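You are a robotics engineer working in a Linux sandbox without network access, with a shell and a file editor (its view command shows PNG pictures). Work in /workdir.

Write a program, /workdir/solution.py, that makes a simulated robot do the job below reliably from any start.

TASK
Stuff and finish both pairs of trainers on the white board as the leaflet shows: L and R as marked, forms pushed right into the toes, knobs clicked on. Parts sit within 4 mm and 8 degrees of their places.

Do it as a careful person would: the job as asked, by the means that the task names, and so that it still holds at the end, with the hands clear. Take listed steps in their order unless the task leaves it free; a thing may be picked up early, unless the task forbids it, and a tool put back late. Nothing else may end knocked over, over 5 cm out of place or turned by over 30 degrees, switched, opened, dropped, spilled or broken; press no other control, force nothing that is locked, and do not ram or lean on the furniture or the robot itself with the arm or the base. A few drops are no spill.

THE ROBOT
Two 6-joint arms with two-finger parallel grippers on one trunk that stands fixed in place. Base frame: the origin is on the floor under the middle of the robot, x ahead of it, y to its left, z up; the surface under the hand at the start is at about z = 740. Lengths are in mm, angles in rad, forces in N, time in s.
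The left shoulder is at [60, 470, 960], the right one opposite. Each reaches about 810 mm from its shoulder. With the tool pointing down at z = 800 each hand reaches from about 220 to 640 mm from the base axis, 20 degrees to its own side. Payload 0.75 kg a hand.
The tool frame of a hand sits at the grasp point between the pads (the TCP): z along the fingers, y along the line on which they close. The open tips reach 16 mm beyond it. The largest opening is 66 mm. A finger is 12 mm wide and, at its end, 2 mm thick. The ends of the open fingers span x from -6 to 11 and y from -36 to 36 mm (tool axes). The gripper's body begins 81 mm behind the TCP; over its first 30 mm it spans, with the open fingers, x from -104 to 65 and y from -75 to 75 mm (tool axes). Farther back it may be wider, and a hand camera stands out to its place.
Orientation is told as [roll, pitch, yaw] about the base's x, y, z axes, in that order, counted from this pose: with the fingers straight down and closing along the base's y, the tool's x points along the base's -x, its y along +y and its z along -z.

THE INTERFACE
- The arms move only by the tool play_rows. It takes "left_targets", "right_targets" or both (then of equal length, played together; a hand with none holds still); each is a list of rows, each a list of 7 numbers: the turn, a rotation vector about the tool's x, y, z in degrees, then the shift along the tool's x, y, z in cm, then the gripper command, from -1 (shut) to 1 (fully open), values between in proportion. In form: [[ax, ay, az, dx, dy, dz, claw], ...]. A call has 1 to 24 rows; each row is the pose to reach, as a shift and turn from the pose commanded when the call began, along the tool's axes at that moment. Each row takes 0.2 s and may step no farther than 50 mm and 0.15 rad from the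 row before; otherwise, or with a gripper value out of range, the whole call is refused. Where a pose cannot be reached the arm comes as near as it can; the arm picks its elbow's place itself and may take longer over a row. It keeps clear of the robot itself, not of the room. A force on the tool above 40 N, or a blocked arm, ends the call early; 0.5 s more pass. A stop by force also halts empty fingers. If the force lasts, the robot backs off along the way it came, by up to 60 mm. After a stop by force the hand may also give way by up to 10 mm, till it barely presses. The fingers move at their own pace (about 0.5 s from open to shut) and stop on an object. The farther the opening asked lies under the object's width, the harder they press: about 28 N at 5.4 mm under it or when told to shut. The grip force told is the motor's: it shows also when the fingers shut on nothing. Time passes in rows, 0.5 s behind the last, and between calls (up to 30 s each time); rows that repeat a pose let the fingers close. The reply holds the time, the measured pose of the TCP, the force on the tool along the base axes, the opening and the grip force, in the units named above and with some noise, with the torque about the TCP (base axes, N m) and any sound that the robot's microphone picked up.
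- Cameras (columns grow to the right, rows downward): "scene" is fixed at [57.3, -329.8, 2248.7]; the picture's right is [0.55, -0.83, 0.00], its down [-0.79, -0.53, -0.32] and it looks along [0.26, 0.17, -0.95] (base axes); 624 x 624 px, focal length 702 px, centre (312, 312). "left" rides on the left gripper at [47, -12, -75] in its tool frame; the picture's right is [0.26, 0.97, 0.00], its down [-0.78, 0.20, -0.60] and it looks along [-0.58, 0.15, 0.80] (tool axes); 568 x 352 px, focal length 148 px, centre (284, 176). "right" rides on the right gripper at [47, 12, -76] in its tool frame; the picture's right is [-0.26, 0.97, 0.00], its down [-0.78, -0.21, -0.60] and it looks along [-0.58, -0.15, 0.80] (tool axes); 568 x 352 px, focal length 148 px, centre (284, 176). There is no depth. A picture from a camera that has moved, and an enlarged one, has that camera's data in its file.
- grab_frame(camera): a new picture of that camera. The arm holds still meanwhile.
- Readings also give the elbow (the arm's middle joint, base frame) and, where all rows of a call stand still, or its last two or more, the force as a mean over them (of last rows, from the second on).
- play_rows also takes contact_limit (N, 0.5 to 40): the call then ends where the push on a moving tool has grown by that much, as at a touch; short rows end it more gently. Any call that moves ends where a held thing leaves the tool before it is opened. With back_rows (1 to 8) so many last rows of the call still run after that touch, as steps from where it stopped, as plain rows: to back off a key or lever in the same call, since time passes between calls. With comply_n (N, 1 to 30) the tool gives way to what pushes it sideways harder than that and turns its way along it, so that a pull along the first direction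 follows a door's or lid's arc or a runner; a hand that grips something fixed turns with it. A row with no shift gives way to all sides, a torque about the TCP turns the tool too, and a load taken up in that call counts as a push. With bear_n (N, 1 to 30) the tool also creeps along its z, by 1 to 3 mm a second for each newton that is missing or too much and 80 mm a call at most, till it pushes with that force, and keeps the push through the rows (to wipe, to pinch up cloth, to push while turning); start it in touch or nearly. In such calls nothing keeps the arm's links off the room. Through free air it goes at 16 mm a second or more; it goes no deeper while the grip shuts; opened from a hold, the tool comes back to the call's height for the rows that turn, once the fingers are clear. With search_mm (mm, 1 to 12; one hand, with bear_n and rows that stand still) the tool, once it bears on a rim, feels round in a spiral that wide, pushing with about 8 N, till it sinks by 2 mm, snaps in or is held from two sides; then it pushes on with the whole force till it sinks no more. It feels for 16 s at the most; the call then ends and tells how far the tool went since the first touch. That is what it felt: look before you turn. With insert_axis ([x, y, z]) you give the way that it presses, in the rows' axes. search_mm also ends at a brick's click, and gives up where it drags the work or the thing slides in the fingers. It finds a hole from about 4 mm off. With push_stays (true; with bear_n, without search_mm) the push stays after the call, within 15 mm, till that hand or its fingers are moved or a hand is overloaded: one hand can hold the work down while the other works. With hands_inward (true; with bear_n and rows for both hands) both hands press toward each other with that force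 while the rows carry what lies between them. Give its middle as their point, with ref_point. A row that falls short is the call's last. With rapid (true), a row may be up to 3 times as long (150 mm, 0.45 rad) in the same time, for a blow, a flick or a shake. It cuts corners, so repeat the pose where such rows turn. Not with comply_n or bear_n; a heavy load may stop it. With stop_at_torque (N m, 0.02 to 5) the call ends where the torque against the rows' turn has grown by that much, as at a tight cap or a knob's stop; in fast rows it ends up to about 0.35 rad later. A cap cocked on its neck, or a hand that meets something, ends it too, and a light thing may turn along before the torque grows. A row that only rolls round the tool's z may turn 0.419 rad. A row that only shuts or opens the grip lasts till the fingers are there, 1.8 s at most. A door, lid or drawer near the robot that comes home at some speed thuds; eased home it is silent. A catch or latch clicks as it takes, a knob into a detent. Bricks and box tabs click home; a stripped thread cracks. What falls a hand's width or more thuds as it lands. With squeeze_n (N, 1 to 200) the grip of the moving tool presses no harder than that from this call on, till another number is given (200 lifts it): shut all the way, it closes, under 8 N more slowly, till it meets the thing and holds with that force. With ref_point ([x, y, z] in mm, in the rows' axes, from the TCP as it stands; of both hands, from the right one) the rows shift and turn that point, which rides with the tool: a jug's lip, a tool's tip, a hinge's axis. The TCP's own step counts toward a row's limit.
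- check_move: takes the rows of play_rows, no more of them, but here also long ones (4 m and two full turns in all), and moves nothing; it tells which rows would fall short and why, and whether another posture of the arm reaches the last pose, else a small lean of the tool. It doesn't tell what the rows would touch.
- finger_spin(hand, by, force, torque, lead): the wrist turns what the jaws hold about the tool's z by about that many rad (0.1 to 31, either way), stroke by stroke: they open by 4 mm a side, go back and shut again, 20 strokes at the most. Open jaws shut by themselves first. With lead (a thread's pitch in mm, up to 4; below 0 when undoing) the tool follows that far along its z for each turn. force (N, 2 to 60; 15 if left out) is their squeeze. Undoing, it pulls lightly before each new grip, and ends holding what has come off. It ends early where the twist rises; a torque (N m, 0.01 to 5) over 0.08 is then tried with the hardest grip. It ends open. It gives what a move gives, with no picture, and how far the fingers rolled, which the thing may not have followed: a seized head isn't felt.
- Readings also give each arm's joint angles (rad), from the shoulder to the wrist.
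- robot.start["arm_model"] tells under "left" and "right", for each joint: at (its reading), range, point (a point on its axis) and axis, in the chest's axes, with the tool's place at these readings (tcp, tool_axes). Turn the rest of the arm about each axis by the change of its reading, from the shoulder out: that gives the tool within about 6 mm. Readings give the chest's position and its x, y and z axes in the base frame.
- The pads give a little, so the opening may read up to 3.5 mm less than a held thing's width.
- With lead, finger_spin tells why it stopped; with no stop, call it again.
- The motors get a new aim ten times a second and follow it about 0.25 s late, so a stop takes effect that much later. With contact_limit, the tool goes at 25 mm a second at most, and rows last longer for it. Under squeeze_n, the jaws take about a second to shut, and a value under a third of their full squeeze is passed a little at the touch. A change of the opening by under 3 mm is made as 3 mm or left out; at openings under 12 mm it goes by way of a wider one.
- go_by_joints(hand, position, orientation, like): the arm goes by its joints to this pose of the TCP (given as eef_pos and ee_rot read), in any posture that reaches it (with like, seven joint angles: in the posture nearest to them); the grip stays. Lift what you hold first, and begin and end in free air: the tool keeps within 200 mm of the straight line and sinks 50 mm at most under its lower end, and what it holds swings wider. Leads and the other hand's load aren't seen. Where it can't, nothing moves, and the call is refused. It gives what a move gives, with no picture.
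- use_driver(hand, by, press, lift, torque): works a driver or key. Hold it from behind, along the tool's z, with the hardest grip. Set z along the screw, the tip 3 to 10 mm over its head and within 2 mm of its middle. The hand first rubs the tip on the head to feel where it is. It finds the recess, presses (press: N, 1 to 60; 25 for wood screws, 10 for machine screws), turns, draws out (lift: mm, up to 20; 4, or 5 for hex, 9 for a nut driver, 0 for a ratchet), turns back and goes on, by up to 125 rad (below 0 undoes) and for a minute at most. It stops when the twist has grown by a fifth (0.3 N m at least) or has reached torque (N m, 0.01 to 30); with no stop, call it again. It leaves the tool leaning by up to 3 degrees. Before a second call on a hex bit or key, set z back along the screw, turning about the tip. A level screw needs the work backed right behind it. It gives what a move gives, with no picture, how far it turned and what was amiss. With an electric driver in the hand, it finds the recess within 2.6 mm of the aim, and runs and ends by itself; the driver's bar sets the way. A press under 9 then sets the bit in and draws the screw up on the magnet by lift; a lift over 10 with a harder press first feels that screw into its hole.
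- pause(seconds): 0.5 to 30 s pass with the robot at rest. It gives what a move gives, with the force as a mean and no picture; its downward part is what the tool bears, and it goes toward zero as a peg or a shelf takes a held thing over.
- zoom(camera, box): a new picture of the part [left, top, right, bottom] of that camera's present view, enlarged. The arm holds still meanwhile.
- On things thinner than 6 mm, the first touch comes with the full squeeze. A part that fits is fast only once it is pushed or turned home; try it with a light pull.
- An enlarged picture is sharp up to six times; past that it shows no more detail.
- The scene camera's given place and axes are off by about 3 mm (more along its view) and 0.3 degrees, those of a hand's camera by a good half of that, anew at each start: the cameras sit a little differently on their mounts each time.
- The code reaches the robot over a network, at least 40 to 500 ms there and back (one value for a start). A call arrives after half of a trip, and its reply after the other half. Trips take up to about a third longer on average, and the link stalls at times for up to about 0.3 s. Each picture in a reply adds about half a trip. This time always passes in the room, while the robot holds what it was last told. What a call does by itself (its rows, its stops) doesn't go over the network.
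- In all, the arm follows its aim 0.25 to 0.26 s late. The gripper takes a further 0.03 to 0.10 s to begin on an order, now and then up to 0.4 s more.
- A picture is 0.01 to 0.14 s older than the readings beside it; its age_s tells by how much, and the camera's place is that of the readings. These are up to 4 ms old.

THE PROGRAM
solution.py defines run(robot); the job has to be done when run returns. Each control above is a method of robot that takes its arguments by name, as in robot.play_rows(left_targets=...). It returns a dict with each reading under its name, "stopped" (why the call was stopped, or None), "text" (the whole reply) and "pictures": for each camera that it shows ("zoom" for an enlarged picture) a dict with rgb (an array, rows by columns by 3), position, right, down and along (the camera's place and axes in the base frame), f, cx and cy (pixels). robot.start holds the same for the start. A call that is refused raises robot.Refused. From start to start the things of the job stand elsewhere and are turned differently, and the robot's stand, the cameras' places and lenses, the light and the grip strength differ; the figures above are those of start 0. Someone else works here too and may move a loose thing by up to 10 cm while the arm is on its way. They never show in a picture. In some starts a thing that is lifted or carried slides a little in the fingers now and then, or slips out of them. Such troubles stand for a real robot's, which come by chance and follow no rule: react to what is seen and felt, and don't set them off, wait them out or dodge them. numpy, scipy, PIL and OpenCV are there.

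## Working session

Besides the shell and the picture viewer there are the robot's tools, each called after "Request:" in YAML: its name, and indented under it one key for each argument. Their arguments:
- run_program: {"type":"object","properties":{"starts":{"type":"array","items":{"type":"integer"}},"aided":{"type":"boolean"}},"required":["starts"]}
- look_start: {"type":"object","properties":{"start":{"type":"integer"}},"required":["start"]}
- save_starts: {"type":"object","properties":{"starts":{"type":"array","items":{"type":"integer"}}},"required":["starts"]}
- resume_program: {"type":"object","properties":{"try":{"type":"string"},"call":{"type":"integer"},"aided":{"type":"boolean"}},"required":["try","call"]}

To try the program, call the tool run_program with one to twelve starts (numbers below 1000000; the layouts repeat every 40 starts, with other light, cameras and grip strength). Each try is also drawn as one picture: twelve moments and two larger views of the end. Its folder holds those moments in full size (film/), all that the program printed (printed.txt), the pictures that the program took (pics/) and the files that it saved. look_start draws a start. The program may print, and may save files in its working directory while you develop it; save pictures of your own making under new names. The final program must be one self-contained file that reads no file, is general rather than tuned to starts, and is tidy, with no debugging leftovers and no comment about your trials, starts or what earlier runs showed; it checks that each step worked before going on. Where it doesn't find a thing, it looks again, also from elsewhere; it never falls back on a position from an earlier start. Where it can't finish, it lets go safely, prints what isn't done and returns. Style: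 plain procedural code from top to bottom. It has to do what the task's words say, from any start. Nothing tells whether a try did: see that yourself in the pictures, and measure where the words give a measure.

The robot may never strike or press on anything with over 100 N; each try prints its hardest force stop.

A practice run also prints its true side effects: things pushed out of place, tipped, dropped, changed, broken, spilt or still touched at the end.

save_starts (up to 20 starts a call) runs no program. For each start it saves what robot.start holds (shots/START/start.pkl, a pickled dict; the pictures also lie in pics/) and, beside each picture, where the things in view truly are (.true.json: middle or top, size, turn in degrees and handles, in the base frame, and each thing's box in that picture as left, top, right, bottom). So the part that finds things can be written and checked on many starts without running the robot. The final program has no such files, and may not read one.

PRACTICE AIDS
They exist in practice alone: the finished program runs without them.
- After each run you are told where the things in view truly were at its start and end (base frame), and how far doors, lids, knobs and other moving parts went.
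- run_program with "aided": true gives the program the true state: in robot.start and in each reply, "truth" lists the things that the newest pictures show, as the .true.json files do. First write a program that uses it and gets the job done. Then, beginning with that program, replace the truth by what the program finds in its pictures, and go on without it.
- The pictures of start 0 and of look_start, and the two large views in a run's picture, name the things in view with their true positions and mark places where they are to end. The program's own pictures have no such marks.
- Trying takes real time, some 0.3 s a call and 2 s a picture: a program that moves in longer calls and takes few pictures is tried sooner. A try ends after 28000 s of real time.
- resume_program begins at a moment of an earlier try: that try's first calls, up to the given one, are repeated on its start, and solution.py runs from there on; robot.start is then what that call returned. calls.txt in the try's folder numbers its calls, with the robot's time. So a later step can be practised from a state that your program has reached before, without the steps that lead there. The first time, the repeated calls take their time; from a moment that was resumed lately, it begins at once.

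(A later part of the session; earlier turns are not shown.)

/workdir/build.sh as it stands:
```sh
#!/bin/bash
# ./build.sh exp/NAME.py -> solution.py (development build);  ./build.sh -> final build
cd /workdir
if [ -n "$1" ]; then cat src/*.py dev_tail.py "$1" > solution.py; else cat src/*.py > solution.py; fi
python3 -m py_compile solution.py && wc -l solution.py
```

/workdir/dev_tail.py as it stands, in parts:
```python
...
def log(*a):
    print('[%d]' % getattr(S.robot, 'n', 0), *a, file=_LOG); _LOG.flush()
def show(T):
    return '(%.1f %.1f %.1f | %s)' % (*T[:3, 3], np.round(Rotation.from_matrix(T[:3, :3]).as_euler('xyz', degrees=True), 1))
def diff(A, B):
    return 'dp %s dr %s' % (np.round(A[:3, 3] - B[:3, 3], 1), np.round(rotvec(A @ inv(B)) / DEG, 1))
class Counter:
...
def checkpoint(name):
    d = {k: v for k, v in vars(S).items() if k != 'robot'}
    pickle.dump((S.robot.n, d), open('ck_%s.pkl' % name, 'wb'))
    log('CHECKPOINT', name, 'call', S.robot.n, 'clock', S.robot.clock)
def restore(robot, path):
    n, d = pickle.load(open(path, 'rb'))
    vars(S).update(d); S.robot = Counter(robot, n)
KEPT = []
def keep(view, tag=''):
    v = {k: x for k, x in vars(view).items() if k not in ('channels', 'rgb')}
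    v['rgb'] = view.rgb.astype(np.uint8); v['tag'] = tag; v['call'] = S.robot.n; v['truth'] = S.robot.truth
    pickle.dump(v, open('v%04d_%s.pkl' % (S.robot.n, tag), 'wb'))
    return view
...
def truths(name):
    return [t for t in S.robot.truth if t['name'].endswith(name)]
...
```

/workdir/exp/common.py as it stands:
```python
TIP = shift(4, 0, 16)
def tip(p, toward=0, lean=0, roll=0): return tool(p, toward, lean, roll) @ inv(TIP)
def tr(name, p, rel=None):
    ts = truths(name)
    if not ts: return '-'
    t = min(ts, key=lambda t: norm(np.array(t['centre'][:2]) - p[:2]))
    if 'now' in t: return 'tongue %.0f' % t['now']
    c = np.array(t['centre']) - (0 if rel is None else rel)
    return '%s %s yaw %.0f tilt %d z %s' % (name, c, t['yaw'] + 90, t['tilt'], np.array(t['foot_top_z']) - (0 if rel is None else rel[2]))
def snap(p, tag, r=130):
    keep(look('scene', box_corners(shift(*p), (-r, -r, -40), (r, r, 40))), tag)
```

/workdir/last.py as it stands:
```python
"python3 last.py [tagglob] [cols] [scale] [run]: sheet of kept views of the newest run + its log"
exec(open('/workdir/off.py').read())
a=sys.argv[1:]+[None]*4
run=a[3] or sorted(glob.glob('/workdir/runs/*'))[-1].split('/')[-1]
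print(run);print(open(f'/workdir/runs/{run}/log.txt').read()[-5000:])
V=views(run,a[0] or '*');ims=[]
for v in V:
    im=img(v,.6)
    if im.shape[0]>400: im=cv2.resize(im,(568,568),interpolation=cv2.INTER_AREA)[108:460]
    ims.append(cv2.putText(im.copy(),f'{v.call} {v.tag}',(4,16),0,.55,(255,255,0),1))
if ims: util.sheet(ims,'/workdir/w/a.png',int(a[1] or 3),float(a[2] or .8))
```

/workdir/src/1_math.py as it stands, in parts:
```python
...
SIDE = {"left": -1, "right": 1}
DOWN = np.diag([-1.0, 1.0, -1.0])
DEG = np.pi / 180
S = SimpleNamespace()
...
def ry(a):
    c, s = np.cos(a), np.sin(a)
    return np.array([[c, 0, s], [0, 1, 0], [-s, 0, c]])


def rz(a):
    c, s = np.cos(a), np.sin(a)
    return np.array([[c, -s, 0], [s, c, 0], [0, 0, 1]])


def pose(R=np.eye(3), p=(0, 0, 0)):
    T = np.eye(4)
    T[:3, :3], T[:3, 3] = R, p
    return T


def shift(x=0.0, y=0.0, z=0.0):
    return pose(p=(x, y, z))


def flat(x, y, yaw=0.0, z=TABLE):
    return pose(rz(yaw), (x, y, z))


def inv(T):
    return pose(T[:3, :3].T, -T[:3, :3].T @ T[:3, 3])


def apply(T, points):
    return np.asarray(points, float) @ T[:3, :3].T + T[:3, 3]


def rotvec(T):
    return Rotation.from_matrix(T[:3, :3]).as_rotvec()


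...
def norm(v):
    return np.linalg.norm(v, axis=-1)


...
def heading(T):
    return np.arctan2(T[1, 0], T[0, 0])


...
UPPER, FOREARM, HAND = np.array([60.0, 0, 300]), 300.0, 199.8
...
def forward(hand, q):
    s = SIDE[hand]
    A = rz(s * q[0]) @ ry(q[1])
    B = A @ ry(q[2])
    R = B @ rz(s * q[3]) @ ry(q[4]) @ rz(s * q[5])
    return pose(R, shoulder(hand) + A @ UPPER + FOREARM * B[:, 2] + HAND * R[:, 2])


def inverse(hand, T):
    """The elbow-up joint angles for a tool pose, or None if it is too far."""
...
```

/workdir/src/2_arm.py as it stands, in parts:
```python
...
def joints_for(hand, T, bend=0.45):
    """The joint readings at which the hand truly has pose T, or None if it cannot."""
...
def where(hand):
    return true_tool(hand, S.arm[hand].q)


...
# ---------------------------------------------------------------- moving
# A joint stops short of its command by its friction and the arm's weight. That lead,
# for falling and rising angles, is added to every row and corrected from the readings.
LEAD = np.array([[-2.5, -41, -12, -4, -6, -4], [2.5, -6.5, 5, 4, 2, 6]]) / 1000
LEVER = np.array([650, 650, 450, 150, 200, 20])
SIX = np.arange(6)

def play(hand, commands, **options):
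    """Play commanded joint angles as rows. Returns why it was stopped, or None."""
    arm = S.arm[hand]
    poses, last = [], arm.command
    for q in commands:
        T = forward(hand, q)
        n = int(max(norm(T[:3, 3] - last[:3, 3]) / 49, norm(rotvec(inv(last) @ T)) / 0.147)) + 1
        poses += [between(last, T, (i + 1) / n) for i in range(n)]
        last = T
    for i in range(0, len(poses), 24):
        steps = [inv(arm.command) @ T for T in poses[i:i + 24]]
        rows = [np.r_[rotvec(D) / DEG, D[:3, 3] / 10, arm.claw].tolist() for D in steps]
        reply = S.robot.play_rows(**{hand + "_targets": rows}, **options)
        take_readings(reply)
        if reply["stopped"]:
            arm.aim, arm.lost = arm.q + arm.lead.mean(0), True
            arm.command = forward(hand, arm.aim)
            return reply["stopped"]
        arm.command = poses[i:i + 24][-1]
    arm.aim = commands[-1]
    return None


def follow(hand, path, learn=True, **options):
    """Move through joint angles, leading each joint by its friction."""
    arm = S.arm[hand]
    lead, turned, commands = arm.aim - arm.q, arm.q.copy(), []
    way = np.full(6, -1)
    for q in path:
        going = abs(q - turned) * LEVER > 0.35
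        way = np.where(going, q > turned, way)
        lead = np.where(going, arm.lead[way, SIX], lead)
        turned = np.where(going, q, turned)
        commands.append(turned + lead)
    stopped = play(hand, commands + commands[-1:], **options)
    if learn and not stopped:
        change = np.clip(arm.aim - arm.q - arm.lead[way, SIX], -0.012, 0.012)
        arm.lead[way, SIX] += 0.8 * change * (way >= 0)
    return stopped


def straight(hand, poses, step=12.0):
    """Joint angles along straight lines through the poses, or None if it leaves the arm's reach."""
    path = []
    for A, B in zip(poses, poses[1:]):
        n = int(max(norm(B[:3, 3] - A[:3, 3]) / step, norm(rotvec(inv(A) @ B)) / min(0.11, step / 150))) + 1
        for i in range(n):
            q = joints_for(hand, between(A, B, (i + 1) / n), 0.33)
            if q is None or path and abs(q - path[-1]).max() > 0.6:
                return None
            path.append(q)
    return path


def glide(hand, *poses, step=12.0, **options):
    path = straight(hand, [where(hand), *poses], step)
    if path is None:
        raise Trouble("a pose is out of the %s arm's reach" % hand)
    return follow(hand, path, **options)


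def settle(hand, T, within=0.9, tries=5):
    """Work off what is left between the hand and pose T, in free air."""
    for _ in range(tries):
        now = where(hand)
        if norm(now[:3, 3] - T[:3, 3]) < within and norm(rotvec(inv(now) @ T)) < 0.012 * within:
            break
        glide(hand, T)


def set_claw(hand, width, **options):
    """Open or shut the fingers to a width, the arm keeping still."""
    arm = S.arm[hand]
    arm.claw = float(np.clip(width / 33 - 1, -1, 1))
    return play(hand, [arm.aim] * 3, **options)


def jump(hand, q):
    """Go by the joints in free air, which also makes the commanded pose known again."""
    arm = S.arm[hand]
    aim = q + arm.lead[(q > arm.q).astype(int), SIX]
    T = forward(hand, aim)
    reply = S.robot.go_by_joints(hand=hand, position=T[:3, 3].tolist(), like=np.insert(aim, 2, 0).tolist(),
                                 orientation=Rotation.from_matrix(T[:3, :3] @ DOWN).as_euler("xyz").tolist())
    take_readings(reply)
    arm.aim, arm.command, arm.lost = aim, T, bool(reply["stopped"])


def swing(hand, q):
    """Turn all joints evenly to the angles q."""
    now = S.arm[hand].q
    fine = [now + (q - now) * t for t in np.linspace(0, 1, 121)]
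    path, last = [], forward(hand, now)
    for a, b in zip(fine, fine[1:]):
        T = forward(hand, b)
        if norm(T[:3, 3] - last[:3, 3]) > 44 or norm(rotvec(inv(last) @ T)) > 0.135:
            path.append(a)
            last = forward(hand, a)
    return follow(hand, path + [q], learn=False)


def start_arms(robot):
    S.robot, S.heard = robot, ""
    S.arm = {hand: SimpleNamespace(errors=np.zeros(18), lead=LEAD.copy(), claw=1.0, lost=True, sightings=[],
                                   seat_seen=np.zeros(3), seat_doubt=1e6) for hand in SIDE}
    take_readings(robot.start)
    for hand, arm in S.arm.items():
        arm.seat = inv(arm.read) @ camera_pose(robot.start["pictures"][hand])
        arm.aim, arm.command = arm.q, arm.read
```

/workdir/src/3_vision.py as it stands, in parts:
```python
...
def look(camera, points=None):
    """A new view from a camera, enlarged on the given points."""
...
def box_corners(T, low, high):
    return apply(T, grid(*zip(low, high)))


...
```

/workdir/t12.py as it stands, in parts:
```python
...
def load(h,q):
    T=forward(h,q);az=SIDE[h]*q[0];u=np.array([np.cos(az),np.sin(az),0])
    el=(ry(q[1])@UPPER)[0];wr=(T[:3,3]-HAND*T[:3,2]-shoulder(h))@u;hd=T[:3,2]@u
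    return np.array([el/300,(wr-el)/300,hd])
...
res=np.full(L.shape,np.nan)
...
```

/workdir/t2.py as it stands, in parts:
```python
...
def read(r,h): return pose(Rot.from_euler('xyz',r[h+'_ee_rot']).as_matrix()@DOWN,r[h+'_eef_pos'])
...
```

```bash
cd /workdir && python3 - <<'E'
exec(open('off.py').read())
E_=[];P=[];Q=[]
for s in (4,9):
    D=pickle.load(open(f'runs/006_start{s}/data.pkl','rb'))
    for h,T,r,z in D['hand']:
        R=Rotation.from_euler("xyz", r[h+"_ee_rot"]).as_matrix() @ DOWN;read=pose(R,r[h+'_eef_pos'])
        qj=np.delete(r[h+'_joint angles'],2);F=forward(h,qj)
        E_.append(np.r_[rotvec(read@inv(F))*1000,read[:3,3]-F[:3,3]]);Q.append((inverse(h,read)-qj)*1000)
        o='left' if h=='right' else 'right'
        P.append(np.r_[r[o+'_eef_pos'],np.array(r[o+'_ee_rot'])*1000,np.array(r[o+'_joint angles'])*1000])
print(np.mean(E_,0),np.std(E_,0));print(np.std(Q,0));print(np.array(P[:6]))
E
```

```text
[ 0.08  0.15 -0.21 -0.21 -0.06  0.28] [1.25 1.05 1.32 0.33 0.38 0.35]
[0.77 0.66 1.05 1.98 1.37 2.01]
[[  119.8  -749.5   991.8    26.      5.      0.  -1360.   -194.      0.   2016.     -2.   1347.  -1360. ]
 [  119.7  -749.4   991.9    26.      5.      0.  -1360.   -195.      0.   2016.     -2.   1347.  -1360. ]
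 [  119.6  -749.4   992.2    25.      7.      0.  -1360.   -195.      0.   2016.     -2.   1347.  -1360. ]
 [  119.4  -749.4   992.5    25.      7.      0.  -1360.   -195.      0.   2016.     -2.   1347.  -1360. ]
 [  119.4  -749.4   992.7    25.      7.      0.  -1360.   -197.      0.   2016.     -2.   1347.  -1360. ]
 [  119.4  -749.4   992.9    23.      7.      0.  -1360.   -197.      0.   2016.     -2.   1347.  -1360. ]]
```

```bash
cd /workdir && cat >> t12.py <<'E'
ok=~np.isnan(res[:,[0,1,2,4]]).any(1);E_=[]
for i in np.where(ok)[0]:
    h,q=R[i][1],R[i][6];A,B=forward(h,q-np.nan_to_num(res[i])/1000),forward(h,q);d=A[:3,3]-B[:3,3]
    E_.append(np.r_[rz(-SIDE[h]*q[0])@d,rotvec(A@inv(B))/DEG])
E_=np.array(E_);print(len(E_),'rms',np.sqrt(np.mean(E_**2,0)),'p50,p90',np.percentile(abs(E_),[50,90],axis=0))
E
python3 t12.py | tail -3
```

```text
 [ 0.41  0.09 -0.03 -0.66 -0.    1.  ]]
201 rms [0.71 0.61 2.   0.19 0.31 0.15] p50,p90 [[0.44 0.39 0.5  0.12 0.11 0.1 ]
 [1.05 0.94 1.29 0.28 0.28 0.25]]
```

```bash
cd /workdir && python3 - <<'E'
s=open('src/2_arm.py').read()
a=s.index('# A joint stops short');b=s.index('LEVER =')
s=s[:a]+'''# A joint stops short of its command by its friction and the arm's weight, so every row leads it by that much.

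'''+s[b:]
s=s.replace('''def play(hand,''','''def leads(hand, q):
    """How far each joint's command has to be ahead of it, for a falling and for a rising angle."""
    upper, fore = (ry(q[1]) @ UPPER)[0] / 300, np.sin(q[1] + q[2])
    out = (rz(-SIDE[hand] * q[0]) @ forward(hand, q)[:3, 2])[0]
    load = S.arm[hand].load * np.array([upper + fore + 0.7 * out, fore + 0.7 * out])
    return np.array([[-2.6, -9.6 - 28 * upper - 16.3 * fore - 4.8 * out - 2.5 * load[0],
                      -4.3 - 11.2 * fore - 3 * out - 2.5 * load[1], -2.9, -3.9, -1.9],
                     [2.8, 0.5 - 7.5 * upper - 0.5 * load[0], -1.7 + 2.3 * fore + 3 * out - 0.5 * load[1],
                      2.2, 4.7, 3.3]]) / 1000


def play(hand,''')
a=s.index('def follow');b=s.index('def straight')
s=s[:a]+'''def follow(hand, path, **options):
    """Move through joint angles, leading each joint by its friction."""
    arm = S.arm[hand]
    lead, turned, commands = np.clip(arm.aim - arm.q, *leads(hand, arm.q)), arm.q.copy(), []
    for q in path:
        going = abs(q - turned) * LEVER > 0.35
        lead = np.where(going, leads(hand, q)[(q > turned).astype(int), SIX], lead)
        turned = np.where(going, q, turned)
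        commands.append(turned + lead)
    return play(hand, commands + commands[-1:], **options)


'''+s[b:]
a=s.index('def settle');b=s.index('def set_claw')
s=s[:a]+'''def settle(hand, T, within=1.3, tries=3):
    """Work off what is left between the hand and pose T, in free air."""
    trim = np.zeros(3)
    for i in range(tries):
        miss = T[:3, 3] - where(hand)[:3, 3]
        if norm(miss) < within:
            break
        trim += 0.8 * np.clip(miss, -4, 4) * (i > 0)
        glide(hand, shift(*trim) @ T)


'''+s[b:]
s=s.replace("arm.q + arm.lead.mean(0), True","arm.q + leads(hand, arm.q).mean(0), True")
s=s.replace("q + arm.lead[(q > arm.q).astype(int), SIX]","q + leads(hand, q)[(q > arm.q).astype(int), SIX]")
s=s.replace(", learn=False)",")").replace("lead=LEAD.copy()","load=0.0")
open('src/2_arm.py','w').write(s)
s=open('dev_tail.py').read()
s=s.replace("S.robot = Counter(robot, n)","S.robot = Counter(robot, n)\n    for a in S.arm.values(): a.load = getattr(a, 'load', 0)")
open('dev_tail.py','w').write(s)
E
cat exp/common.py - > exp/e6.py <<'E'
def experiment(robot):
    restore(robot, '/workdir/runs/009_start0/ck_shoe.pkl')
    h = 'left'; arm = S.arm[h]
    F = flat(350.5, 273.6, -88.2 * DEG)
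    B = S.board @ flat(2, 149.5, 0, 8); O = np.array([489, 114, 748.])
    G = F @ tip([-38, 0, 4], 0, 50 * DEG)
    arm.claw = 1
    swing(h, joints_for(h, shift(z=110) @ G))
    glide(h, shift(z=35) @ G)
    glide(h, G, step=6); log(diff(where(h), G)); settle(h, G); log(diff(where(h), G))
    set_claw(h, 0); log('width', arm.width)
    held = inv(where(h) @ shift(0, 0, 0)) @ F; held[1, 3] = 0
    glide(h, shift(z=130) @ G)
    keep(look(h), 'lift'); log(tr('form', F[:3, 3]), arm.width)
    def at(x, z, th): return B @ pose(ry(th * DEG), [x, 0, z]) @ shift(-51) @ inv(held)
    swing(h, joints_for(h, at(-38, 130, 50)))
    glide(h, at(-38, 85, 48)); settle(h, at(-38, 85, 48))
    checkpoint('over')
    for s in ((-36, 60, 48), (-32, 48, 48), (-26, 40, 46), (-18, 34, 43), (-8, 30, 40), (4, 28, 35), (16, 27, 32), (28, 26, 29), (40, 25, 26)):
        st = glide(h, at(*s), step=4)
        keep(look(h, box_corners(where(h), (-30, -35, -10), (30, 35, 40))), 'in'); log(s, st, diff(where(h), at(*s)), arm.force, arm.width, '\n   ', tr('form', O, O), 'want', apply(pose(ry(s[2]*DEG), [s[0], 0, s[1]]), [-51, 0, 16]), tr('trainer', O, O)[8:32], tr('tongue', O))
        if st: break
    checkpoint('in')
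    set_claw(h, arm.width + 7)
    glide(h, shift(z=70) @ where(h), step=6)
    keep(look(h), 'out'); log(tr('form', O, O), tr('trainer', O, O), tr('tongue', O))
    checkpoint('out')
E
./build.sh exp/e6.py
```

```text
716 solution.py
```

Request:
resume_program:
  try: "009_start0"
  call: 64
  aided: true

```text
start 0: the program ran to its end; ended at 150 s after 35 calls; force stops 1, the hardest at 41 N; side effects: none; picture: runs/012_start0/film.png
truly, at the start (base frame, mm): small black trainer middle [519.0, -297.0, 787.0], turned -91.0 degrees; small shoe form middle [325.0, 401.0, 756.0], turned 115.0 degrees; small black trainer middle [537.0, 396.0, 787.0], turned -108.0 degrees; small shoe form middle [346.0, 266.0, 756.0], turned -178.0 degrees; small orange trainer middle [518.0, 232.0, 787.0], turned -83.0 degrees; small shoe form middle [343.0, -305.0, 756.0], turned -3.0 degrees; small orange trainer middle [615.0, -448.0, 787.0], turned 75.0 degrees; small shoe form middle [412.0, -503.0, 756.0], turned -51.0 degrees; black size ring middle [330.0, -93.0, 747.0], turned 17.0 degrees; orange size ring middle [291.0, -39.0, 747.0], turned -9.0 degrees; yellow lot card middle [306.0, -212.0, 782.0], turned -7.0 degrees; lacing knob middle [340.0, 165.0, 746.0], turned -17.0 degrees; lacing knob middle [315.0, 103.0, 746.0], turned -178.0 degrees; lacing knob middle [274.0, 27.0, 746.0], turned -160.0 degrees; lacing knob middle [344.0, -41.0, 746.0], turned 88.0 degrees; small orange left trainer tongue middle [520.0, 233.0, 805.0], turned to 0.0 degrees (shut -40.0, open 75.0)
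truly, at the end (base frame, mm): small black trainer middle [519.0, -297.0, 787.0], turned -91.0 degrees; small shoe form middle [328.0, 399.0, 756.0], turned 117.0 degrees; small black trainer middle [537.0, 396.0, 787.0], turned -108.0 degrees; small shoe form middle [324.0, 235.0, 756.0], turned 139.0 degrees; small orange trainer middle [489.0, 114.0, 795.0], turned -89.0 degrees; small shoe form middle [343.0, -305.0, 756.0], turned -3.0 degrees; small orange trainer middle [615.0, -448.0, 787.0], turned 75.0 degrees; small shoe form middle [412.0, -503.0, 756.0], turned -51.0 degrees; black size ring middle [330.0, -93.0, 747.0], turned 17.0 degrees; orange size ring middle [291.0, -39.0, 747.0], turned -9.0 degrees; yellow lot card middle [306.0, -212.0, 782.0], turned -7.0 degrees; lacing knob middle [340.0, 165.0, 746.0], turned -17.0 degrees; lacing knob middle [315.0, 103.0, 746.0], turned -178.0 degrees; lacing knob middle [274.0, 27.0, 746.0], turned -160.0 degrees; lacing knob middle [344.0, -41.0, 746.0], turned 88.0 degrees; small orange left trainer tongue middle [491.0, 114.0, 813.0], turned to 0.2 degrees (shut -40.0, open 75.0)
truly, parts that move: small orange left trainer tongue turns from -40 (shut) to 75 (open) degrees: 0 at the start, 0 to 0.2 on the way, 0.2 at the end; small black right trainer tongue turns from -40 (shut) to 75 (open) degrees: 0 at the start, 0 to 0 on the way, 0 at the end
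```

```bash
cd /workdir && python3 last.py '*' 4 0.65
```

```text
012_start0
[67] dp [2.7 0.3 7.2] dr [-0.3  0.   0.9]
[70] dp [ 5.  -0.2  6.8] dr [-0.4 -1.2  1.2]
[71] width 42.5
[73] form [324. 235. 756.] yaw 229 tilt 0 z [740. 772.] 0.0
[78] CHECKPOINT over call 78 clock 131.9
[80] (-36, 60, 48) None dp [-3.2  0.3 -3.7] dr [ 0.2  0.1 -0.9] [ 3.6 -3.1  4.8] 0.0 
    form [-165.  121.    8.] yaw 229 tilt 0 z [-8. 24.] want [-58.24   0.   108.61] [ 0.  0. 47.] yaw 1 tilt tongue 0
[82] (-32, 48, 48) None dp [-3.9 -1.  -4. ] dr [-0.1  0.1 -0.9] [-12.3  10.7  -0.3] 0.0 
    form [-165.  121.    8.] yaw 229 tilt 0 z [-8. 24.] want [-54.24   0.    96.61] [ 0.  0. 47.] yaw 1 tilt tongue 0
[84] (-26, 40, 46) None dp [-2.1  1.3 -4.2] dr [-0.1  0.2 -0.7] [ 3.1 -3.4  5.3] 0.0 
    form [-165.  121.    8.] yaw 229 tilt 0 z [-8. 24.] want [-49.92   0.    87.8 ] [ 0.  0. 47.] yaw 1 tilt tongue 0
[86] (-18, 34, 43) None dp [-4.3  0.2 -6.8] dr [ 0.1  0.3 -1.4] [ 3.3 -3.6  5. ] 0.0 
    form [-165.  121.    8.] yaw 229 tilt 0 z [-8. 24.] want [-44.39   0.    80.48] [ 0.  0. 47.] yaw 1 tilt tongue 0
[88] (-8, 30, 40) None dp [-4.3 -0.2 -5.1] dr [ 0.1  0.4 -0.5] [-1.   0.7  4.3] 0.0 
    form [-165.  121.    8.] yaw 229 tilt 0 z [-8. 24.] want [-36.78   0.    75.04] [ 0.  0. 47.] yaw 1 tilt tongue 0
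[90] (4, 28, 35) None dp [-3.7 -0.  -4.1] dr [-0.   0.2 -0.6] [ 13.  -13.8  -2.8] 0.0 
    form [-165.  121.    8.] yaw 229 tilt 0 z [-8. 24.] want [-28.6    0.    70.36] [ 0.  0. 47.] yaw 1 tilt tongue 0
[92] (16, 27, 32) None dp [-0.5 -1.5 -0.4] dr [-0.4 -0.  -0.1] [-4.   4.6  4.7] 0.0 
    form [-165.  121.    8.] yaw 229 tilt 0 z [-8. 24.] want [-18.77   0.    67.59] [ 0.  0. 47.] yaw 1 tilt tongue 0
[94] (28, 26, 29) None dp [-3.3 -0.7 -3.2] dr [-0.1  0.1 -0.3] [ 2.8 -1.9  5.2] 0.0 
    form [-165.  121.    8.] yaw 229 tilt 0 z [-8. 24.] want [-8.85  0.   64.72] [ 0.  0. 47.] yaw 1 tilt tongue 0
[96] (40, 25, 26) None dp [-1.7 -0.9 -1.9] dr [-0.1  0.1 -0.2] [-5.3  6.5  3.4] 0.0 
    form [-165.  121.    8.] yaw 229 tilt 0 z [-8. 24.] want [ 1.18  0.   61.74] [ 0.  0. 47.] yaw 1 tilt tongue 0
[96] CHECKPOINT in call 96 clock 145.9
[99] form [-165.  121.    8.] yaw 229 tilt 0 z [-8. 24.] trainer [ 0.  0. 47.] yaw 1 tilt 0 z [ 0. 94.] tongue 0
[99] CHECKPOINT out call 99 clock 150.3
```

View /workdir/w/a.png

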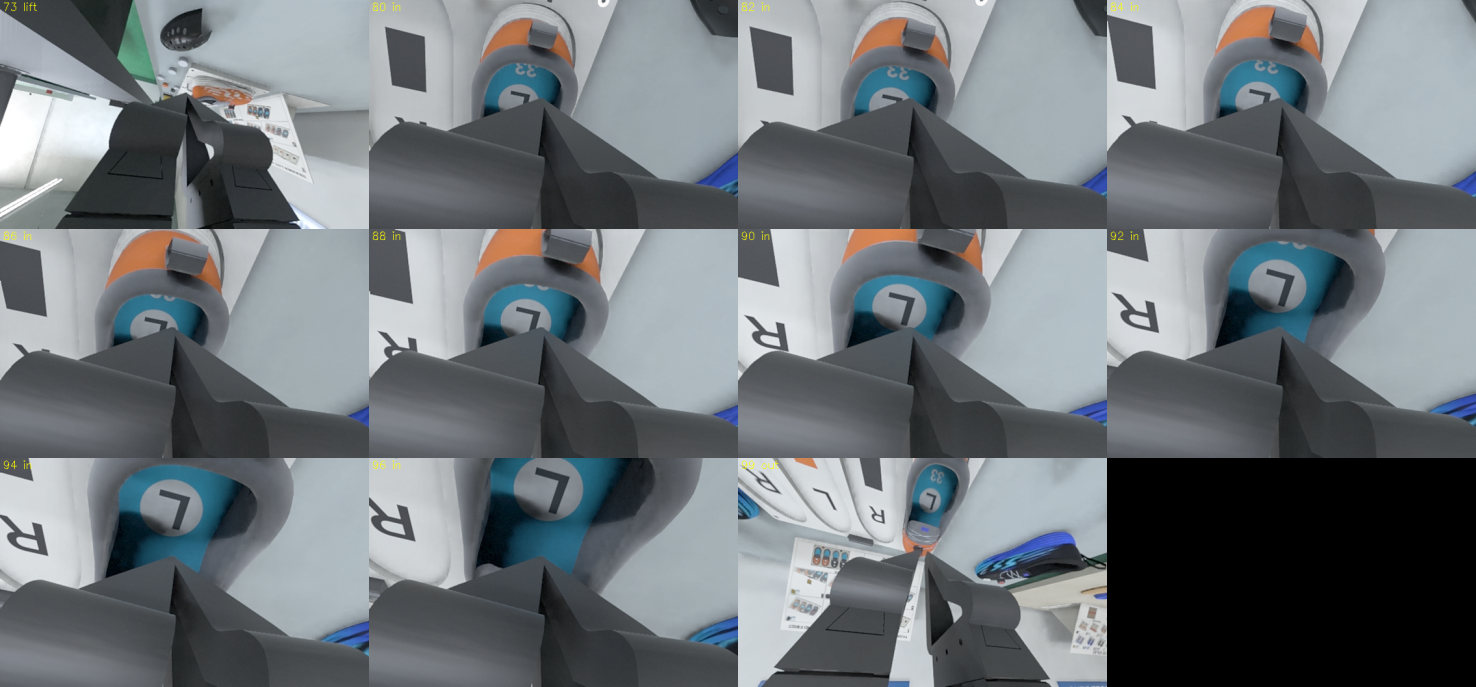

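```bash
cd /workdir && python3 - <<'E'
s=open('src/2_arm.py').read()
s=s.replace("""            arm.aim, arm.lost = arm.q + leads(hand, arm.q).mean(0), True
            arm.command = forward(hand, arm.aim)
""","""            arm.aim, arm.command, arm.lost = arm.q, arm.read, True
""")
open('src/2_arm.py','w').write(s)
s=open('exp/e6.py').read()
s=s.replace("tip([-38, 0, 4], 0, 50 * DEG)","tip([-10, 0, 3.5], 0, 35 * DEG)")
a=s.index("    for s in ((-36");b=s.index("        st = glide")
s=s[:a]+"    for s in ((-34, 62, 45), (-28, 48, 42), (-20, 42, 38), (-8, 41, 35), (4, 41, 34), (14, 40, 34), (24, 39, 34)):\n"+s[b:]
s=s.replace("set_claw(h, arm.width + 7)","set_claw(h, 66)")
open('exp/e6.py','w').write(s)
E
./build.sh exp/e6.py
```

```text
715 solution.py
```

Request:
resume_program:
  try: "009_start0"
  call: 64
  aided: true

```text
start 0: the program ran to its end; ended at 140 s after 21 calls; force stops 1, the hardest at 40 N; side effects: none; picture: runs/013_start0/film.png
truly, at the start (base frame, mm): small black trainer middle [519.0, -297.0, 787.0], turned -91.0 degrees; small shoe form middle [325.0, 401.0, 756.0], turned 115.0 degrees; small black trainer middle [537.0, 396.0, 787.0], turned -108.0 degrees; small shoe form middle [346.0, 266.0, 756.0], turned -178.0 degrees; small orange trainer middle [518.0, 232.0, 787.0], turned -83.0 degrees; small shoe form middle [343.0, -305.0, 756.0], turned -3.0 degrees; small orange trainer middle [615.0, -448.0, 787.0], turned 75.0 degrees; small shoe form middle [412.0, -503.0, 756.0], turned -51.0 degrees; black size ring middle [330.0, -93.0, 747.0], turned 17.0 degrees; orange size ring middle [291.0, -39.0, 747.0], turned -9.0 degrees; yellow lot card middle [306.0, -212.0, 782.0], turned -7.0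 degrees; lacing knob middle [340.0, 165.0, 746.0], turned -17.0 degrees; lacing knob middle [315.0, 103.0, 746.0], turned -178.0 degrees; lacing knob middle [274.0, 27.0, 746.0], turned -160.0 degrees; lacing knob middle [344.0, -41.0, 746.0], turned 88.0 degrees; small orange left trainer tongue middle [520.0, 233.0, 805.0], turned to 0.0 degrees (shut -40.0, open 75.0)
truly, at the end (base frame, mm): small black trainer middle [519.0, -297.0, 787.0], turned -91.0 degrees; small shoe form middle [325.0, 401.0, 756.0], turned 115.0 degrees; small black trainer middle [537.0, 396.0, 787.0], turned -108.0 degrees; small shoe form middle [439.0, 109.0, 836.0], turned -91.0 degrees; small orange trainer middle [498.0, 112.0, 795.0], turned -88.0 degrees; small shoe form middle [343.0, -305.0, 756.0], turned -3.0 degrees; small orange trainer middle [615.0, -448.0, 787.0], turned 75.0 degrees; small shoe form middle [412.0, -503.0, 756.0], turned -51.0 degrees; black size ring middle [330.0, -93.0, 747.0], turned 17.0 degrees; orange size ring middle [291.0, -39.0, 747.0], turned -9.0 degrees; yellow lot card middle [306.0, -212.0, 782.0], turned -7.0 degrees; lacing knob middle [340.0, 165.0, 746.0], turned -17.0 degrees; lacing knob middle [315.0, 103.0, 746.0], turned -178.0 degrees; lacing knob middle [274.0, 27.0, 746.0], turned -160.0 degrees; lacing knob middle [344.0, -41.0, 746.0], turned 88.0 degrees; small orange left trainer tongue middle [500.0, 112.0, 812.0], turned to -1.7 degrees (shut -40.0, open 75.0)
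truly, parts that move: small orange left trainer tongue turns from -40 (shut) to 75 (open) degrees: 0 at the start, -40 to 0.2 on the way, -1.7 at the end
```

```bash
cd /workdir && python3 last.py '*' 3 0.75
```

```text
013_start0
[67] dp [-0.4 -0.2  0.8] dr [-0.  -0.2 -0.1]
[67] dp [-0.4 -0.2  0.8] dr [-0.  -0.2 -0.1]
[68] width 51.0
[70] form [344. 255. 884.] yaw 269 tilt 0 z [868. 900.] 51.0
[72] CHECKPOINT over call 72 clock 125.9
[74] (-34, 62, 45) None dp [ 0.2 -0.1  0.9] dr [ 0.2 -0.1  0.5] [ 19.2 -15.6  -1.3] 51.0 
    form [-49.   0. 100.] yaw -2 tilt 45 z [ 52. 148.] want [-58.75   0.   109.38] [ 0.  0. 47.] yaw 1 tilt tongue -20
[76] (-28, 48, 42) None dp [-0.4  0.3  0.2] dr [0.1 0.1 0.1] [ 16.1 -14.5  -1.7] 51.0 
    form [-45.   0.  84.] yaw -2 tilt 42 z [ 38. 131.] want [-55.19   0.    94.02] [ 0.  0. 47.] yaw 1 tilt tongue -39
[78] (-20, 42, 38) None dp [-1.6 -1.8  4.2] dr [-0.4 -0.2 -0.3] [ 10.3 -11.5  -1.2] 51.0 
    form [-41.  -3.  82.] yaw -3 tilt 37 z [ 37. 126.] want [-50.34   0.    86.01] [ 7. -2. 47.] yaw 2 tilt tongue -40
[80] (-8, 41, 35) None dp [-10.1  -5.1   4.2] dr [-0.2  1.2 -0.9] [-10.2   2.5  13.6] 51.0 
    form [-40.  -6.  80.] yaw -3 tilt 35 z [ 37. 123.] want [-40.6    0.    83.36] [ 9. -3. 47.] yaw 3 tilt tongue -40
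[82] (4, 41, 34) stopped in row 7 (left hand): the force on the tool passed its limit at 40 N (the readings are from after the stop); the commanded pose is now the measured one dp [-8.8 -6.1  8. ] dr [-0.5  0.9 -0.8] [12.3 -8.7  2. ] 39.1 
    form [-45.  -5.  82.] yaw 1 tilt 20 z [ 49. 114.] want [-29.33   0.    82.78] [ 8. -2. 49.] yaw 2 tilt tongue -36
[82] CHECKPOINT in call 82 clock 134.8
[85] form [-50.  -5.  88.] yaw -1 tilt 4 z [ 68. 108.] trainer [ 9. -2. 47.] yaw 2 tilt 0 z [ 0. 94.] tongue -2
[85] CHECKPOINT out call 85 clock 139.5
```

View /workdir/w/a.png

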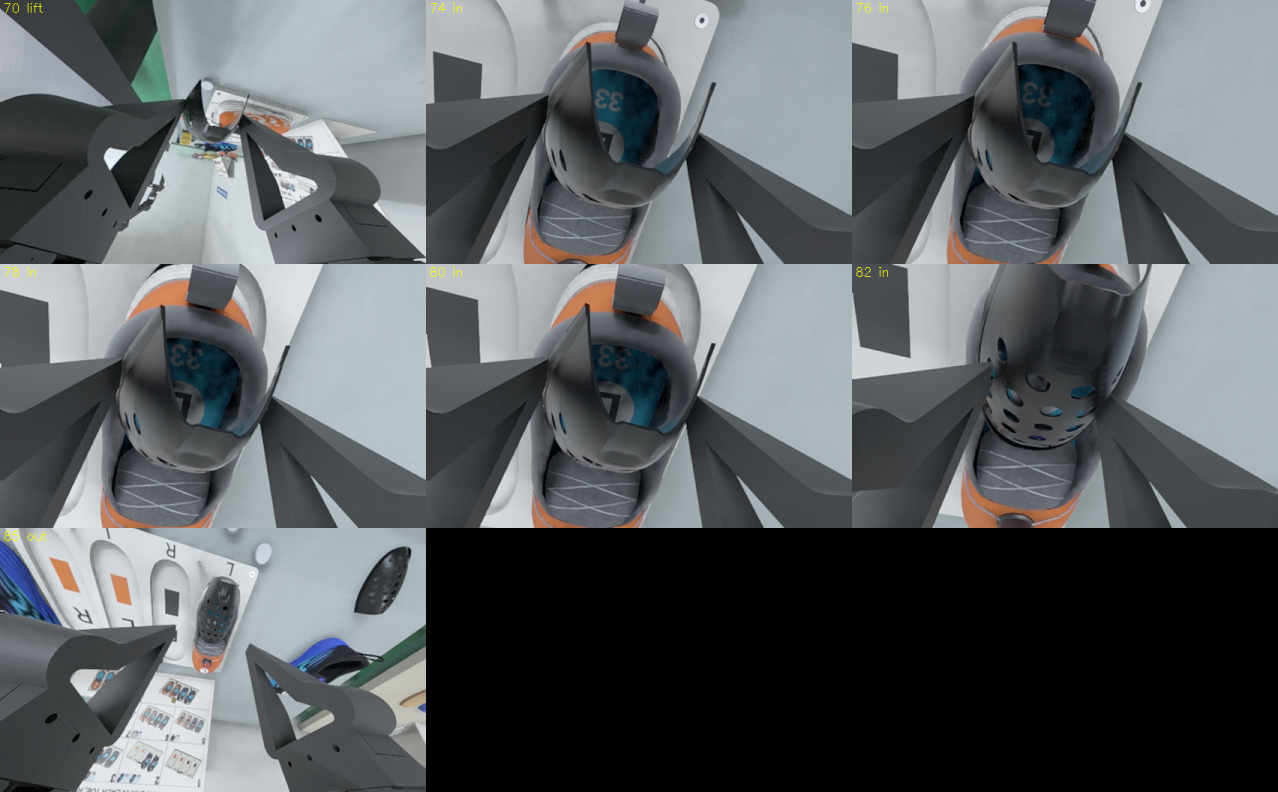

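```bash
cd /workdir
cat exp/common.py - > exp/e7.py <<'E'
OFF = np.array([5.2, 8.2, 0])
def form_pose(p, sign=1):
    t = min(truths('form'), key=lambda t: norm(np.array(t['centre'][:2]) - p[:2]))
    return pose(rz((t['yaw'] + 90) * DEG) @ ry(sign * t['tilt'] * DEG), np.array(t['centre']) + OFF) @ shift(z=-16)
def near(h): return look(h, box_corners(where(h), (-30, -35, -10), (30, 35, 40)))
def experiment(robot):
    restore(robot, '/workdir/runs/009_start0/ck_shoe.pkl')
    h = 'left'; arm = S.arm[h]
    F = flat(350.5, 273.6, -88.2 * DEG)
    B = S.board @ flat(2, 149.5, 0, 8); O = np.array([489, 114, 748.])
    G = F @ tip([-10, 0, 3.5], 0, 35 * DEG)
    arm.claw = 1
    swing(h, joints_for(h, shift(z=110) @ G))
    glide(h, shift(z=35) @ G)
    glide(h, G, step=6); settle(h, G); log(diff(where(h), G))
    keep(near(h), 'open'); log(tr('form', F[:3, 3]), arm.width)
    set_claw(h, 0, squeeze_n=14)
    keep(near(h), 'shut'); log(tr('form', F[:3, 3]), arm.width)
    glide(h, shift(z=130) @ G)
    keep(near(h), 'lift'); log(tr('form', F[:3, 3]), arm.width)
    held = inv(G) @ F
    def at(x, z, th): return B @ pose(ry(th * DEG), [x, 0, z]) @ shift(-51) @ inv(held)
    swing(h, joints_for(h, at(-38, 130, 45)))
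    glide(h, at(-38, 90, 45))
    keep(near(h), 'over'); new = inv(where(h)) @ form_pose(O); log('moved in hand', show(inv(held) @ new)); held = new
    checkpoint('over')
    for s in ((-36, 62, 45), (-28, 48, 42), (-20, 42, 38), (-8, 41, 35), (4, 41, 34), (14, 40, 34), (24, 39, 34)):
        st = glide(h, at(*s), step=4)
        keep(near(h), 'in'); log(s, st, diff(where(h), at(*s)), arm.force, arm.width, '\n   ', tr('form', O, O), 'want', apply(pose(ry(s[2]*DEG), [s[0], 0, s[1]]), [-51, 0, 16]), tr('trainer', O, O)[8:32], tr('tongue', O))
        if st or norm(where(h)[:3, 3] - at(*s)[:3, 3]) > 6: break
    checkpoint('in')
    set_claw(h, 66)
    glide(h, shift(z=70) @ where(h), step=6)
    keep(look(h), 'out'); log(tr('form', O, O), tr('trainer', O, O), tr('tongue', O))
    checkpoint('out')
E
./build.sh exp/e7.py
```

```text
723 solution.py
```

Request:
resume_program:
  try: "009_start0"
  call: 64
  aided: true

```text
start 0: the program ran to its end; ended at 128 s after 11 calls; force stops 0; side effects: none; picture: runs/014_start0/film.png
truly, at the start (base frame, mm): small black trainer middle [519.0, -297.0, 787.0], turned -91.0 degrees; small shoe form middle [325.0, 401.0, 756.0], turned 115.0 degrees; small black trainer middle [537.0, 396.0, 787.0], turned -108.0 degrees; small shoe form middle [346.0, 266.0, 756.0], turned -178.0 degrees; small orange trainer middle [518.0, 232.0, 787.0], turned -83.0 degrees; small shoe form middle [343.0, -305.0, 756.0], turned -3.0 degrees; small orange trainer middle [615.0, -448.0, 787.0], turned 75.0 degrees; small shoe form middle [412.0, -503.0, 756.0], turned -51.0 degrees; black size ring middle [330.0, -93.0, 747.0], turned 17.0 degrees; orange size ring middle [291.0, -39.0, 747.0], turned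 -9.0 degrees; yellow lot card middle [306.0, -212.0, 782.0], turned -7.0 degrees; lacing knob middle [340.0, 165.0, 746.0], turned -17.0 degrees; lacing knob middle [315.0, 103.0, 746.0], turned -178.0 degrees; lacing knob middle [274.0, 27.0, 746.0], turned -160.0 degrees; lacing knob middle [344.0, -41.0, 746.0], turned 88.0 degrees; small orange left trainer tongue middle [520.0, 233.0, 805.0], turned to 0.0 degrees (shut -40.0, open 75.0)
truly, at the end (base frame, mm): small black trainer middle [519.0, -297.0, 787.0], turned -91.0 degrees; small shoe form middle [325.0, 401.0, 756.0], turned 115.0 degrees; small black trainer middle [537.0, 396.0, 787.0], turned -108.0 degrees; small shoe form middle [345.0, 214.0, 756.0], turned 180.0 degrees; small orange trainer middle [489.0, 114.0, 795.0], turned -89.0 degrees; small shoe form middle [343.0, -305.0, 756.0], turned -3.0 degrees; small orange trainer middle [615.0, -448.0, 787.0], turned 75.0 degrees; small shoe form middle [412.0, -503.0, 756.0], turned -51.0 degrees; black size ring middle [330.0, -93.0, 747.0], turned 17.0 degrees; orange size ring middle [291.0, -39.0, 747.0], turned -9.0 degrees; yellow lot card middle [306.0, -212.0, 782.0], turned -7.0 degrees; lacing knob middle [337.0, 152.0, 746.0], turned -24.0 degrees; lacing knob middle [315.0, 103.0, 746.0], turned -178.0 degrees; lacing knob middle [274.0, 27.0, 746.0], turned -160.0 degrees; lacing knob middle [344.0, -41.0, 746.0], turned 88.0 degrees; small orange left trainer tongue middle [491.0, 114.0, 813.0], turned to 0.2 degrees (shut -40.0, open 75.0)
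truly, parts that move: small orange left trainer tongue turns from -40 (shut) to 75 (open) degrees: 0 at the start, 0 to 0.2 on the way, 0.2 at the end; small black right trainer tongue turns from -40 (shut) to 75 (open) degrees: 0 at the start, 0 to 0 on the way, 0 at the end
 673, in run
    experiment(robot)
    ~~~~~~~~~~^^^^^^^
  File "solution.py", line 716, in experiment
    st = glide(h, at(*s), step=4)
  File "solution.py", line 263, in glide
    raise Trouble("a pose is out of the %s arm's reach" % hand)
<run_path>.Trouble: a pose is out of the left arm's reach
```

```bash
cd /workdir && python3 last.py '*' 4 0.65
```

```text
014_start0
[67] dp [-0.5  0.3  0.9] dr [-0.  -0.1  0.1]
[68] form [346. 266. 756.] yaw -88 tilt 0 z [740. 772.] 66.0
[70] form [345. 214. 756.] yaw 270 tilt 0 z [740. 772.] 0.0
[72] form [345. 214. 756.] yaw 270 tilt 0 z [740. 772.] 0.0
[75] moved in hand (46.6 101.2 -145.0 | [ 44.7   0.5 -90.8])
[75] CHECKPOINT over call 75 clock 128.3
Traceback (most recent call last):
  File "solution.py", line 673, in run
    experiment(robot)
    ~~~~~~~~~~^^^^^^^
  File "solution.py", line 716, in experiment
    st = glide(h, at(*s), step=4)
  File "solution.py", line 263, in glide
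    raise Trouble("a pose is out of the %s arm's reach" % hand)
<run_path>.Trouble: a pose is out of the left arm's reach
```

View /workdir/w/a.png

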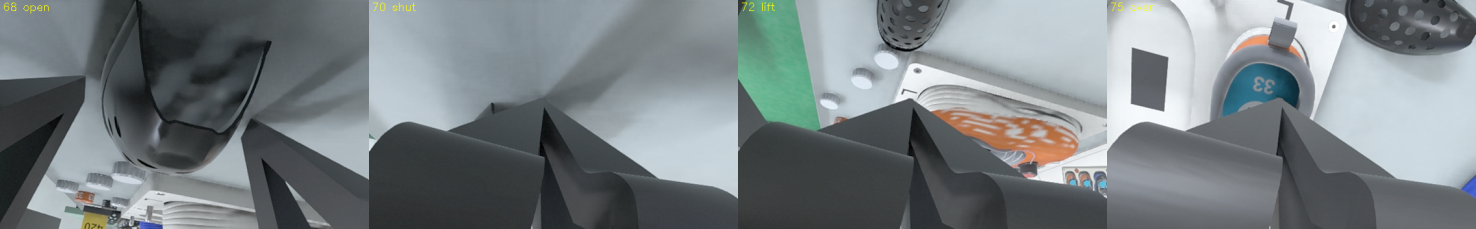

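```bash
cd /workdir && sed -n '1,/^def near/p' exp/e7.py > exp/common.py && cat exp/common.py - > exp/e8.py <<'E'
def experiment(robot):
    restore(robot, '/workdir/runs/009_start0/ck_shoe.pkl')
    h = 'left'; arm = S.arm[h]
    F = flat(350.5, 273.6, -88.2 * DEG)
    first = True
    for xg, zg, lam in ((2, 3.5, 35), (12, 3.5, 35), (2, 9, 35), (-10, 3.5, 35), (-22, 9, 35), (-34, 9, 35)):
        G = F @ tip([xg, 0, zg], 0, lam * DEG)
        arm.claw = 1
        if first: swing(h, joints_for(h, shift(z=110) @ G))
        first = False
        glide(h, shift(z=45) @ G, G, step=8); settle(h, G); log(xg, zg, lam, diff(where(h), G))
        w0 = 2 * np.interp(xg, [-51, -40, -25, -10, 5, 20], [17.6, 20.9, 25.2, 27.4, 27.5, 25.9]) - (zg > 6) * 3
        for w in (w0 + 3, w0, w0 - 3.1, w0 - 6.2, w0 - 9.3):
            set_claw(h, w); f = S.robot.last[h + '_grip_force']
            near(h); N = form_pose(F[:3, 3]); log('   ask %.1f' % w, arm.width, f, show(inv(F) @ N))
            if norm(N[:3, 3] - F[:3, 3]) > 8: break
        set_claw(h, 66); glide(h, shift(z=45) @ G); near(h)
        N = form_pose(F[:3, 3]); F = flat(*N[:2, 3], heading(N))
E
./build.sh exp/e8.py
```

```text
711 solution.py
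```

Request:
resume_program:
  try: "009_start0"
  call: 64
  aided: true

```text
start 0: the program ran to its end; ended at 178 s after 74 calls; force stops 0; side effects: none; picture: runs/015_start0/film.png
truly, at the start (base frame, mm): small black trainer middle [519.0, -297.0, 787.0], turned -91.0 degrees; small shoe form middle [325.0, 401.0, 756.0], turned 115.0 degrees; small black trainer middle [537.0, 396.0, 787.0], turned -108.0 degrees; small shoe form middle [346.0, 266.0, 756.0], turned -178.0 degrees; small orange trainer middle [518.0, 232.0, 787.0], turned -83.0 degrees; small shoe form middle [343.0, -305.0, 756.0], turned -3.0 degrees; small orange trainer middle [615.0, -448.0, 787.0], turned 75.0 degrees; small shoe form middle [412.0, -503.0, 756.0], turned -51.0 degrees; black size ring middle [330.0, -93.0, 747.0], turned 17.0 degrees; orange size ring middle [291.0, -39.0, 747.0], turned -9.0 degrees; yellow lot card middle [306.0, -212.0, 782.0], turned -7.0 degrees; lacing knob middle [340.0, 165.0, 746.0], turned -17.0 degrees; lacing knob middle [315.0, 103.0, 746.0], turned -178.0 degrees; lacing knob middle [274.0, 27.0, 746.0], turned -160.0 degrees; lacing knob middle [344.0, -41.0, 746.0], turned 88.0 degrees; small orange left trainer tongue middle [520.0, 233.0, 805.0], turned to 0.0 degrees (shut -40.0, open 75.0)
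truly, at the end (base frame, mm): small black trainer middle [519.0, -297.0, 787.0], turned -91.0 degrees; small shoe form middle [325.0, 401.0, 756.0], turned 115.0 degrees; small black trainer middle [537.0, 396.0, 787.0], turned -108.0 degrees; small shoe form middle [350.0, 218.0, 756.0], turned 171.0 degrees; small orange trainer middle [489.0, 114.0, 795.0], turned -89.0 degrees; small shoe form middle [343.0, -305.0, 756.0], turned -3.0 degrees; small orange trainer middle [615.0, -448.0, 787.0], turned 75.0 degrees; small shoe form middle [412.0, -503.0, 756.0], turned -51.0 degrees; black size ring middle [330.0, -93.0, 747.0], turned 17.0 degrees; orange size ring middle [291.0, -39.0, 747.0], turned -9.0 degrees; yellow lot card middle [306.0, -212.0, 782.0], turned -7.0 degrees; lacing knob middle [337.0, 156.0, 746.0], turned -23.0 degrees; lacing knob middle [315.0, 103.0, 746.0], turned -178.0 degrees; lacing knob middle [274.0, 27.0, 746.0], turned -160.0 degrees; lacing knob middle [344.0, -41.0, 746.0], turned 88.0 degrees; small orange left trainer tongue middle [491.0, 114.0, 813.0], turned to 0.2 degrees (shut -40.0, open 75.0)
truly, parts that move: small orange left trainer tongue turns from -40 (shut) to 75 (open) degrees: 0 at the start, 0 to 0.2 on the way, 0.2 at the end; small black right trainer tongue turns from -40 (shut) to 75 (open) degrees: 0 at the start, 0 to 0 on the way, 0 at the end
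```

```bash
cd /workdir && python3 last.py '*' 4 0.65
```

```text
015_start0
[69] 2 3.5 35 dp [ 1.2 -0.1  0.9] dr [-0.3 -0.4  0.5]
[71]    ask 58.0 58.1 1.0 (-0.6 0.7 0.0 | [0.  0.  0.2])
[73]    ask 55.0 56.1 8.1 (-0.6 -0.3 0.0 | [0.  0.  0.2])
[75]    ask 51.9 55.8 16.7 (-0.6 -0.3 0.0 | [0.  0.  0.2])
[77]    ask 48.8 55.4 27.2 (-0.6 -0.3 0.0 | [ 0.   0.  -0.8])
[79]    ask 45.7 55.4 27.6 (-0.6 -0.3 0.0 | [ 0.   0.  -0.8])
[83] 12 3.5 35 dp [-1.  -0.2  0.7] dr [-0.2 -0.4 -0.3]
[85]    ask 56.5 56.8 0.0 (0.0 0.0 0.0 | [0. 0. 0.])
[87]    ask 53.5 54.4 6.2 (0.0 0.0 0.0 | [0. 0. 0.])
[89]    ask 50.4 54.1 18.3 (0.0 0.0 0.0 | [0. 0. 0.])
[91]    ask 47.3 53.7 27.6 (0.0 1.0 0.0 | [0. 0. 0.])
[93]    ask 44.2 53.7 26.8 (0.0 1.0 0.0 | [0. 0. 0.])
[97] 2 9 35 dp [0.5 0.1 0.2] dr [-0.1 -0.1  0. ]
[99]    ask 55.0 56.1 3.2 (0.0 2.0 0.0 | [0. 0. 0.])
[101]    ask 52.0 55.4 17.7 (0.0 2.0 0.0 | [0. 0. 0.])
[103]    ask 48.9 55.1 27.3 (0.1 3.0 0.0 | [0. 0. 0.])
[105]    ask 45.8 55.1 26.8 (0.1 3.0 0.0 | [0. 0. 0.])
[107]    ask 42.7 55.1 28.0 (0.1 3.0 0.0 | [0. 0. 0.])
[111] -10 3.5 35 dp [ 1.  -0.2  0.9] dr [ 0.2 -0.1 -0. ]
[113]    ask 57.8 59.2 3.4 (0.0 0.0 0.0 | [0. 0. 0.])
[115]    ask 54.8 55.8 1.3 (4.0 0.9 0.0 | [0. 0. 0.])
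[117]    ask 51.7 50.3 1.3 (27.0 1.5 0.0 | [0. 0. 0.])
[121] -22 9 35 dp [0.5 0.9 0.3] dr [ 0.3 -0.2 -0. ]
[123]    ask 51.3 51.0 0.1 (1.0 1.0 0.0 | [ 0.  0. -1.])
[125]    ask 48.3 47.9 0.0 (11.0 -1.2 0.0 | [ 0.  0. -7.])
[129] -34 9 35 dp [-0.   1.1  0.1] dr [ 0.1  0.2 -0.3]
[131]    ask 45.2 44.9 0.0 (-0.1 1.0 0.0 | [ 0.  0. -1.])
[133]    ask 42.2 42.2 0.1 (5.9 1.6 0.0 | [ 0.  0. -1.])
[135]    ask 39.1 39.1 0.0 (9.0 0.9 0.0 | [ 0.  0. -3.])
```

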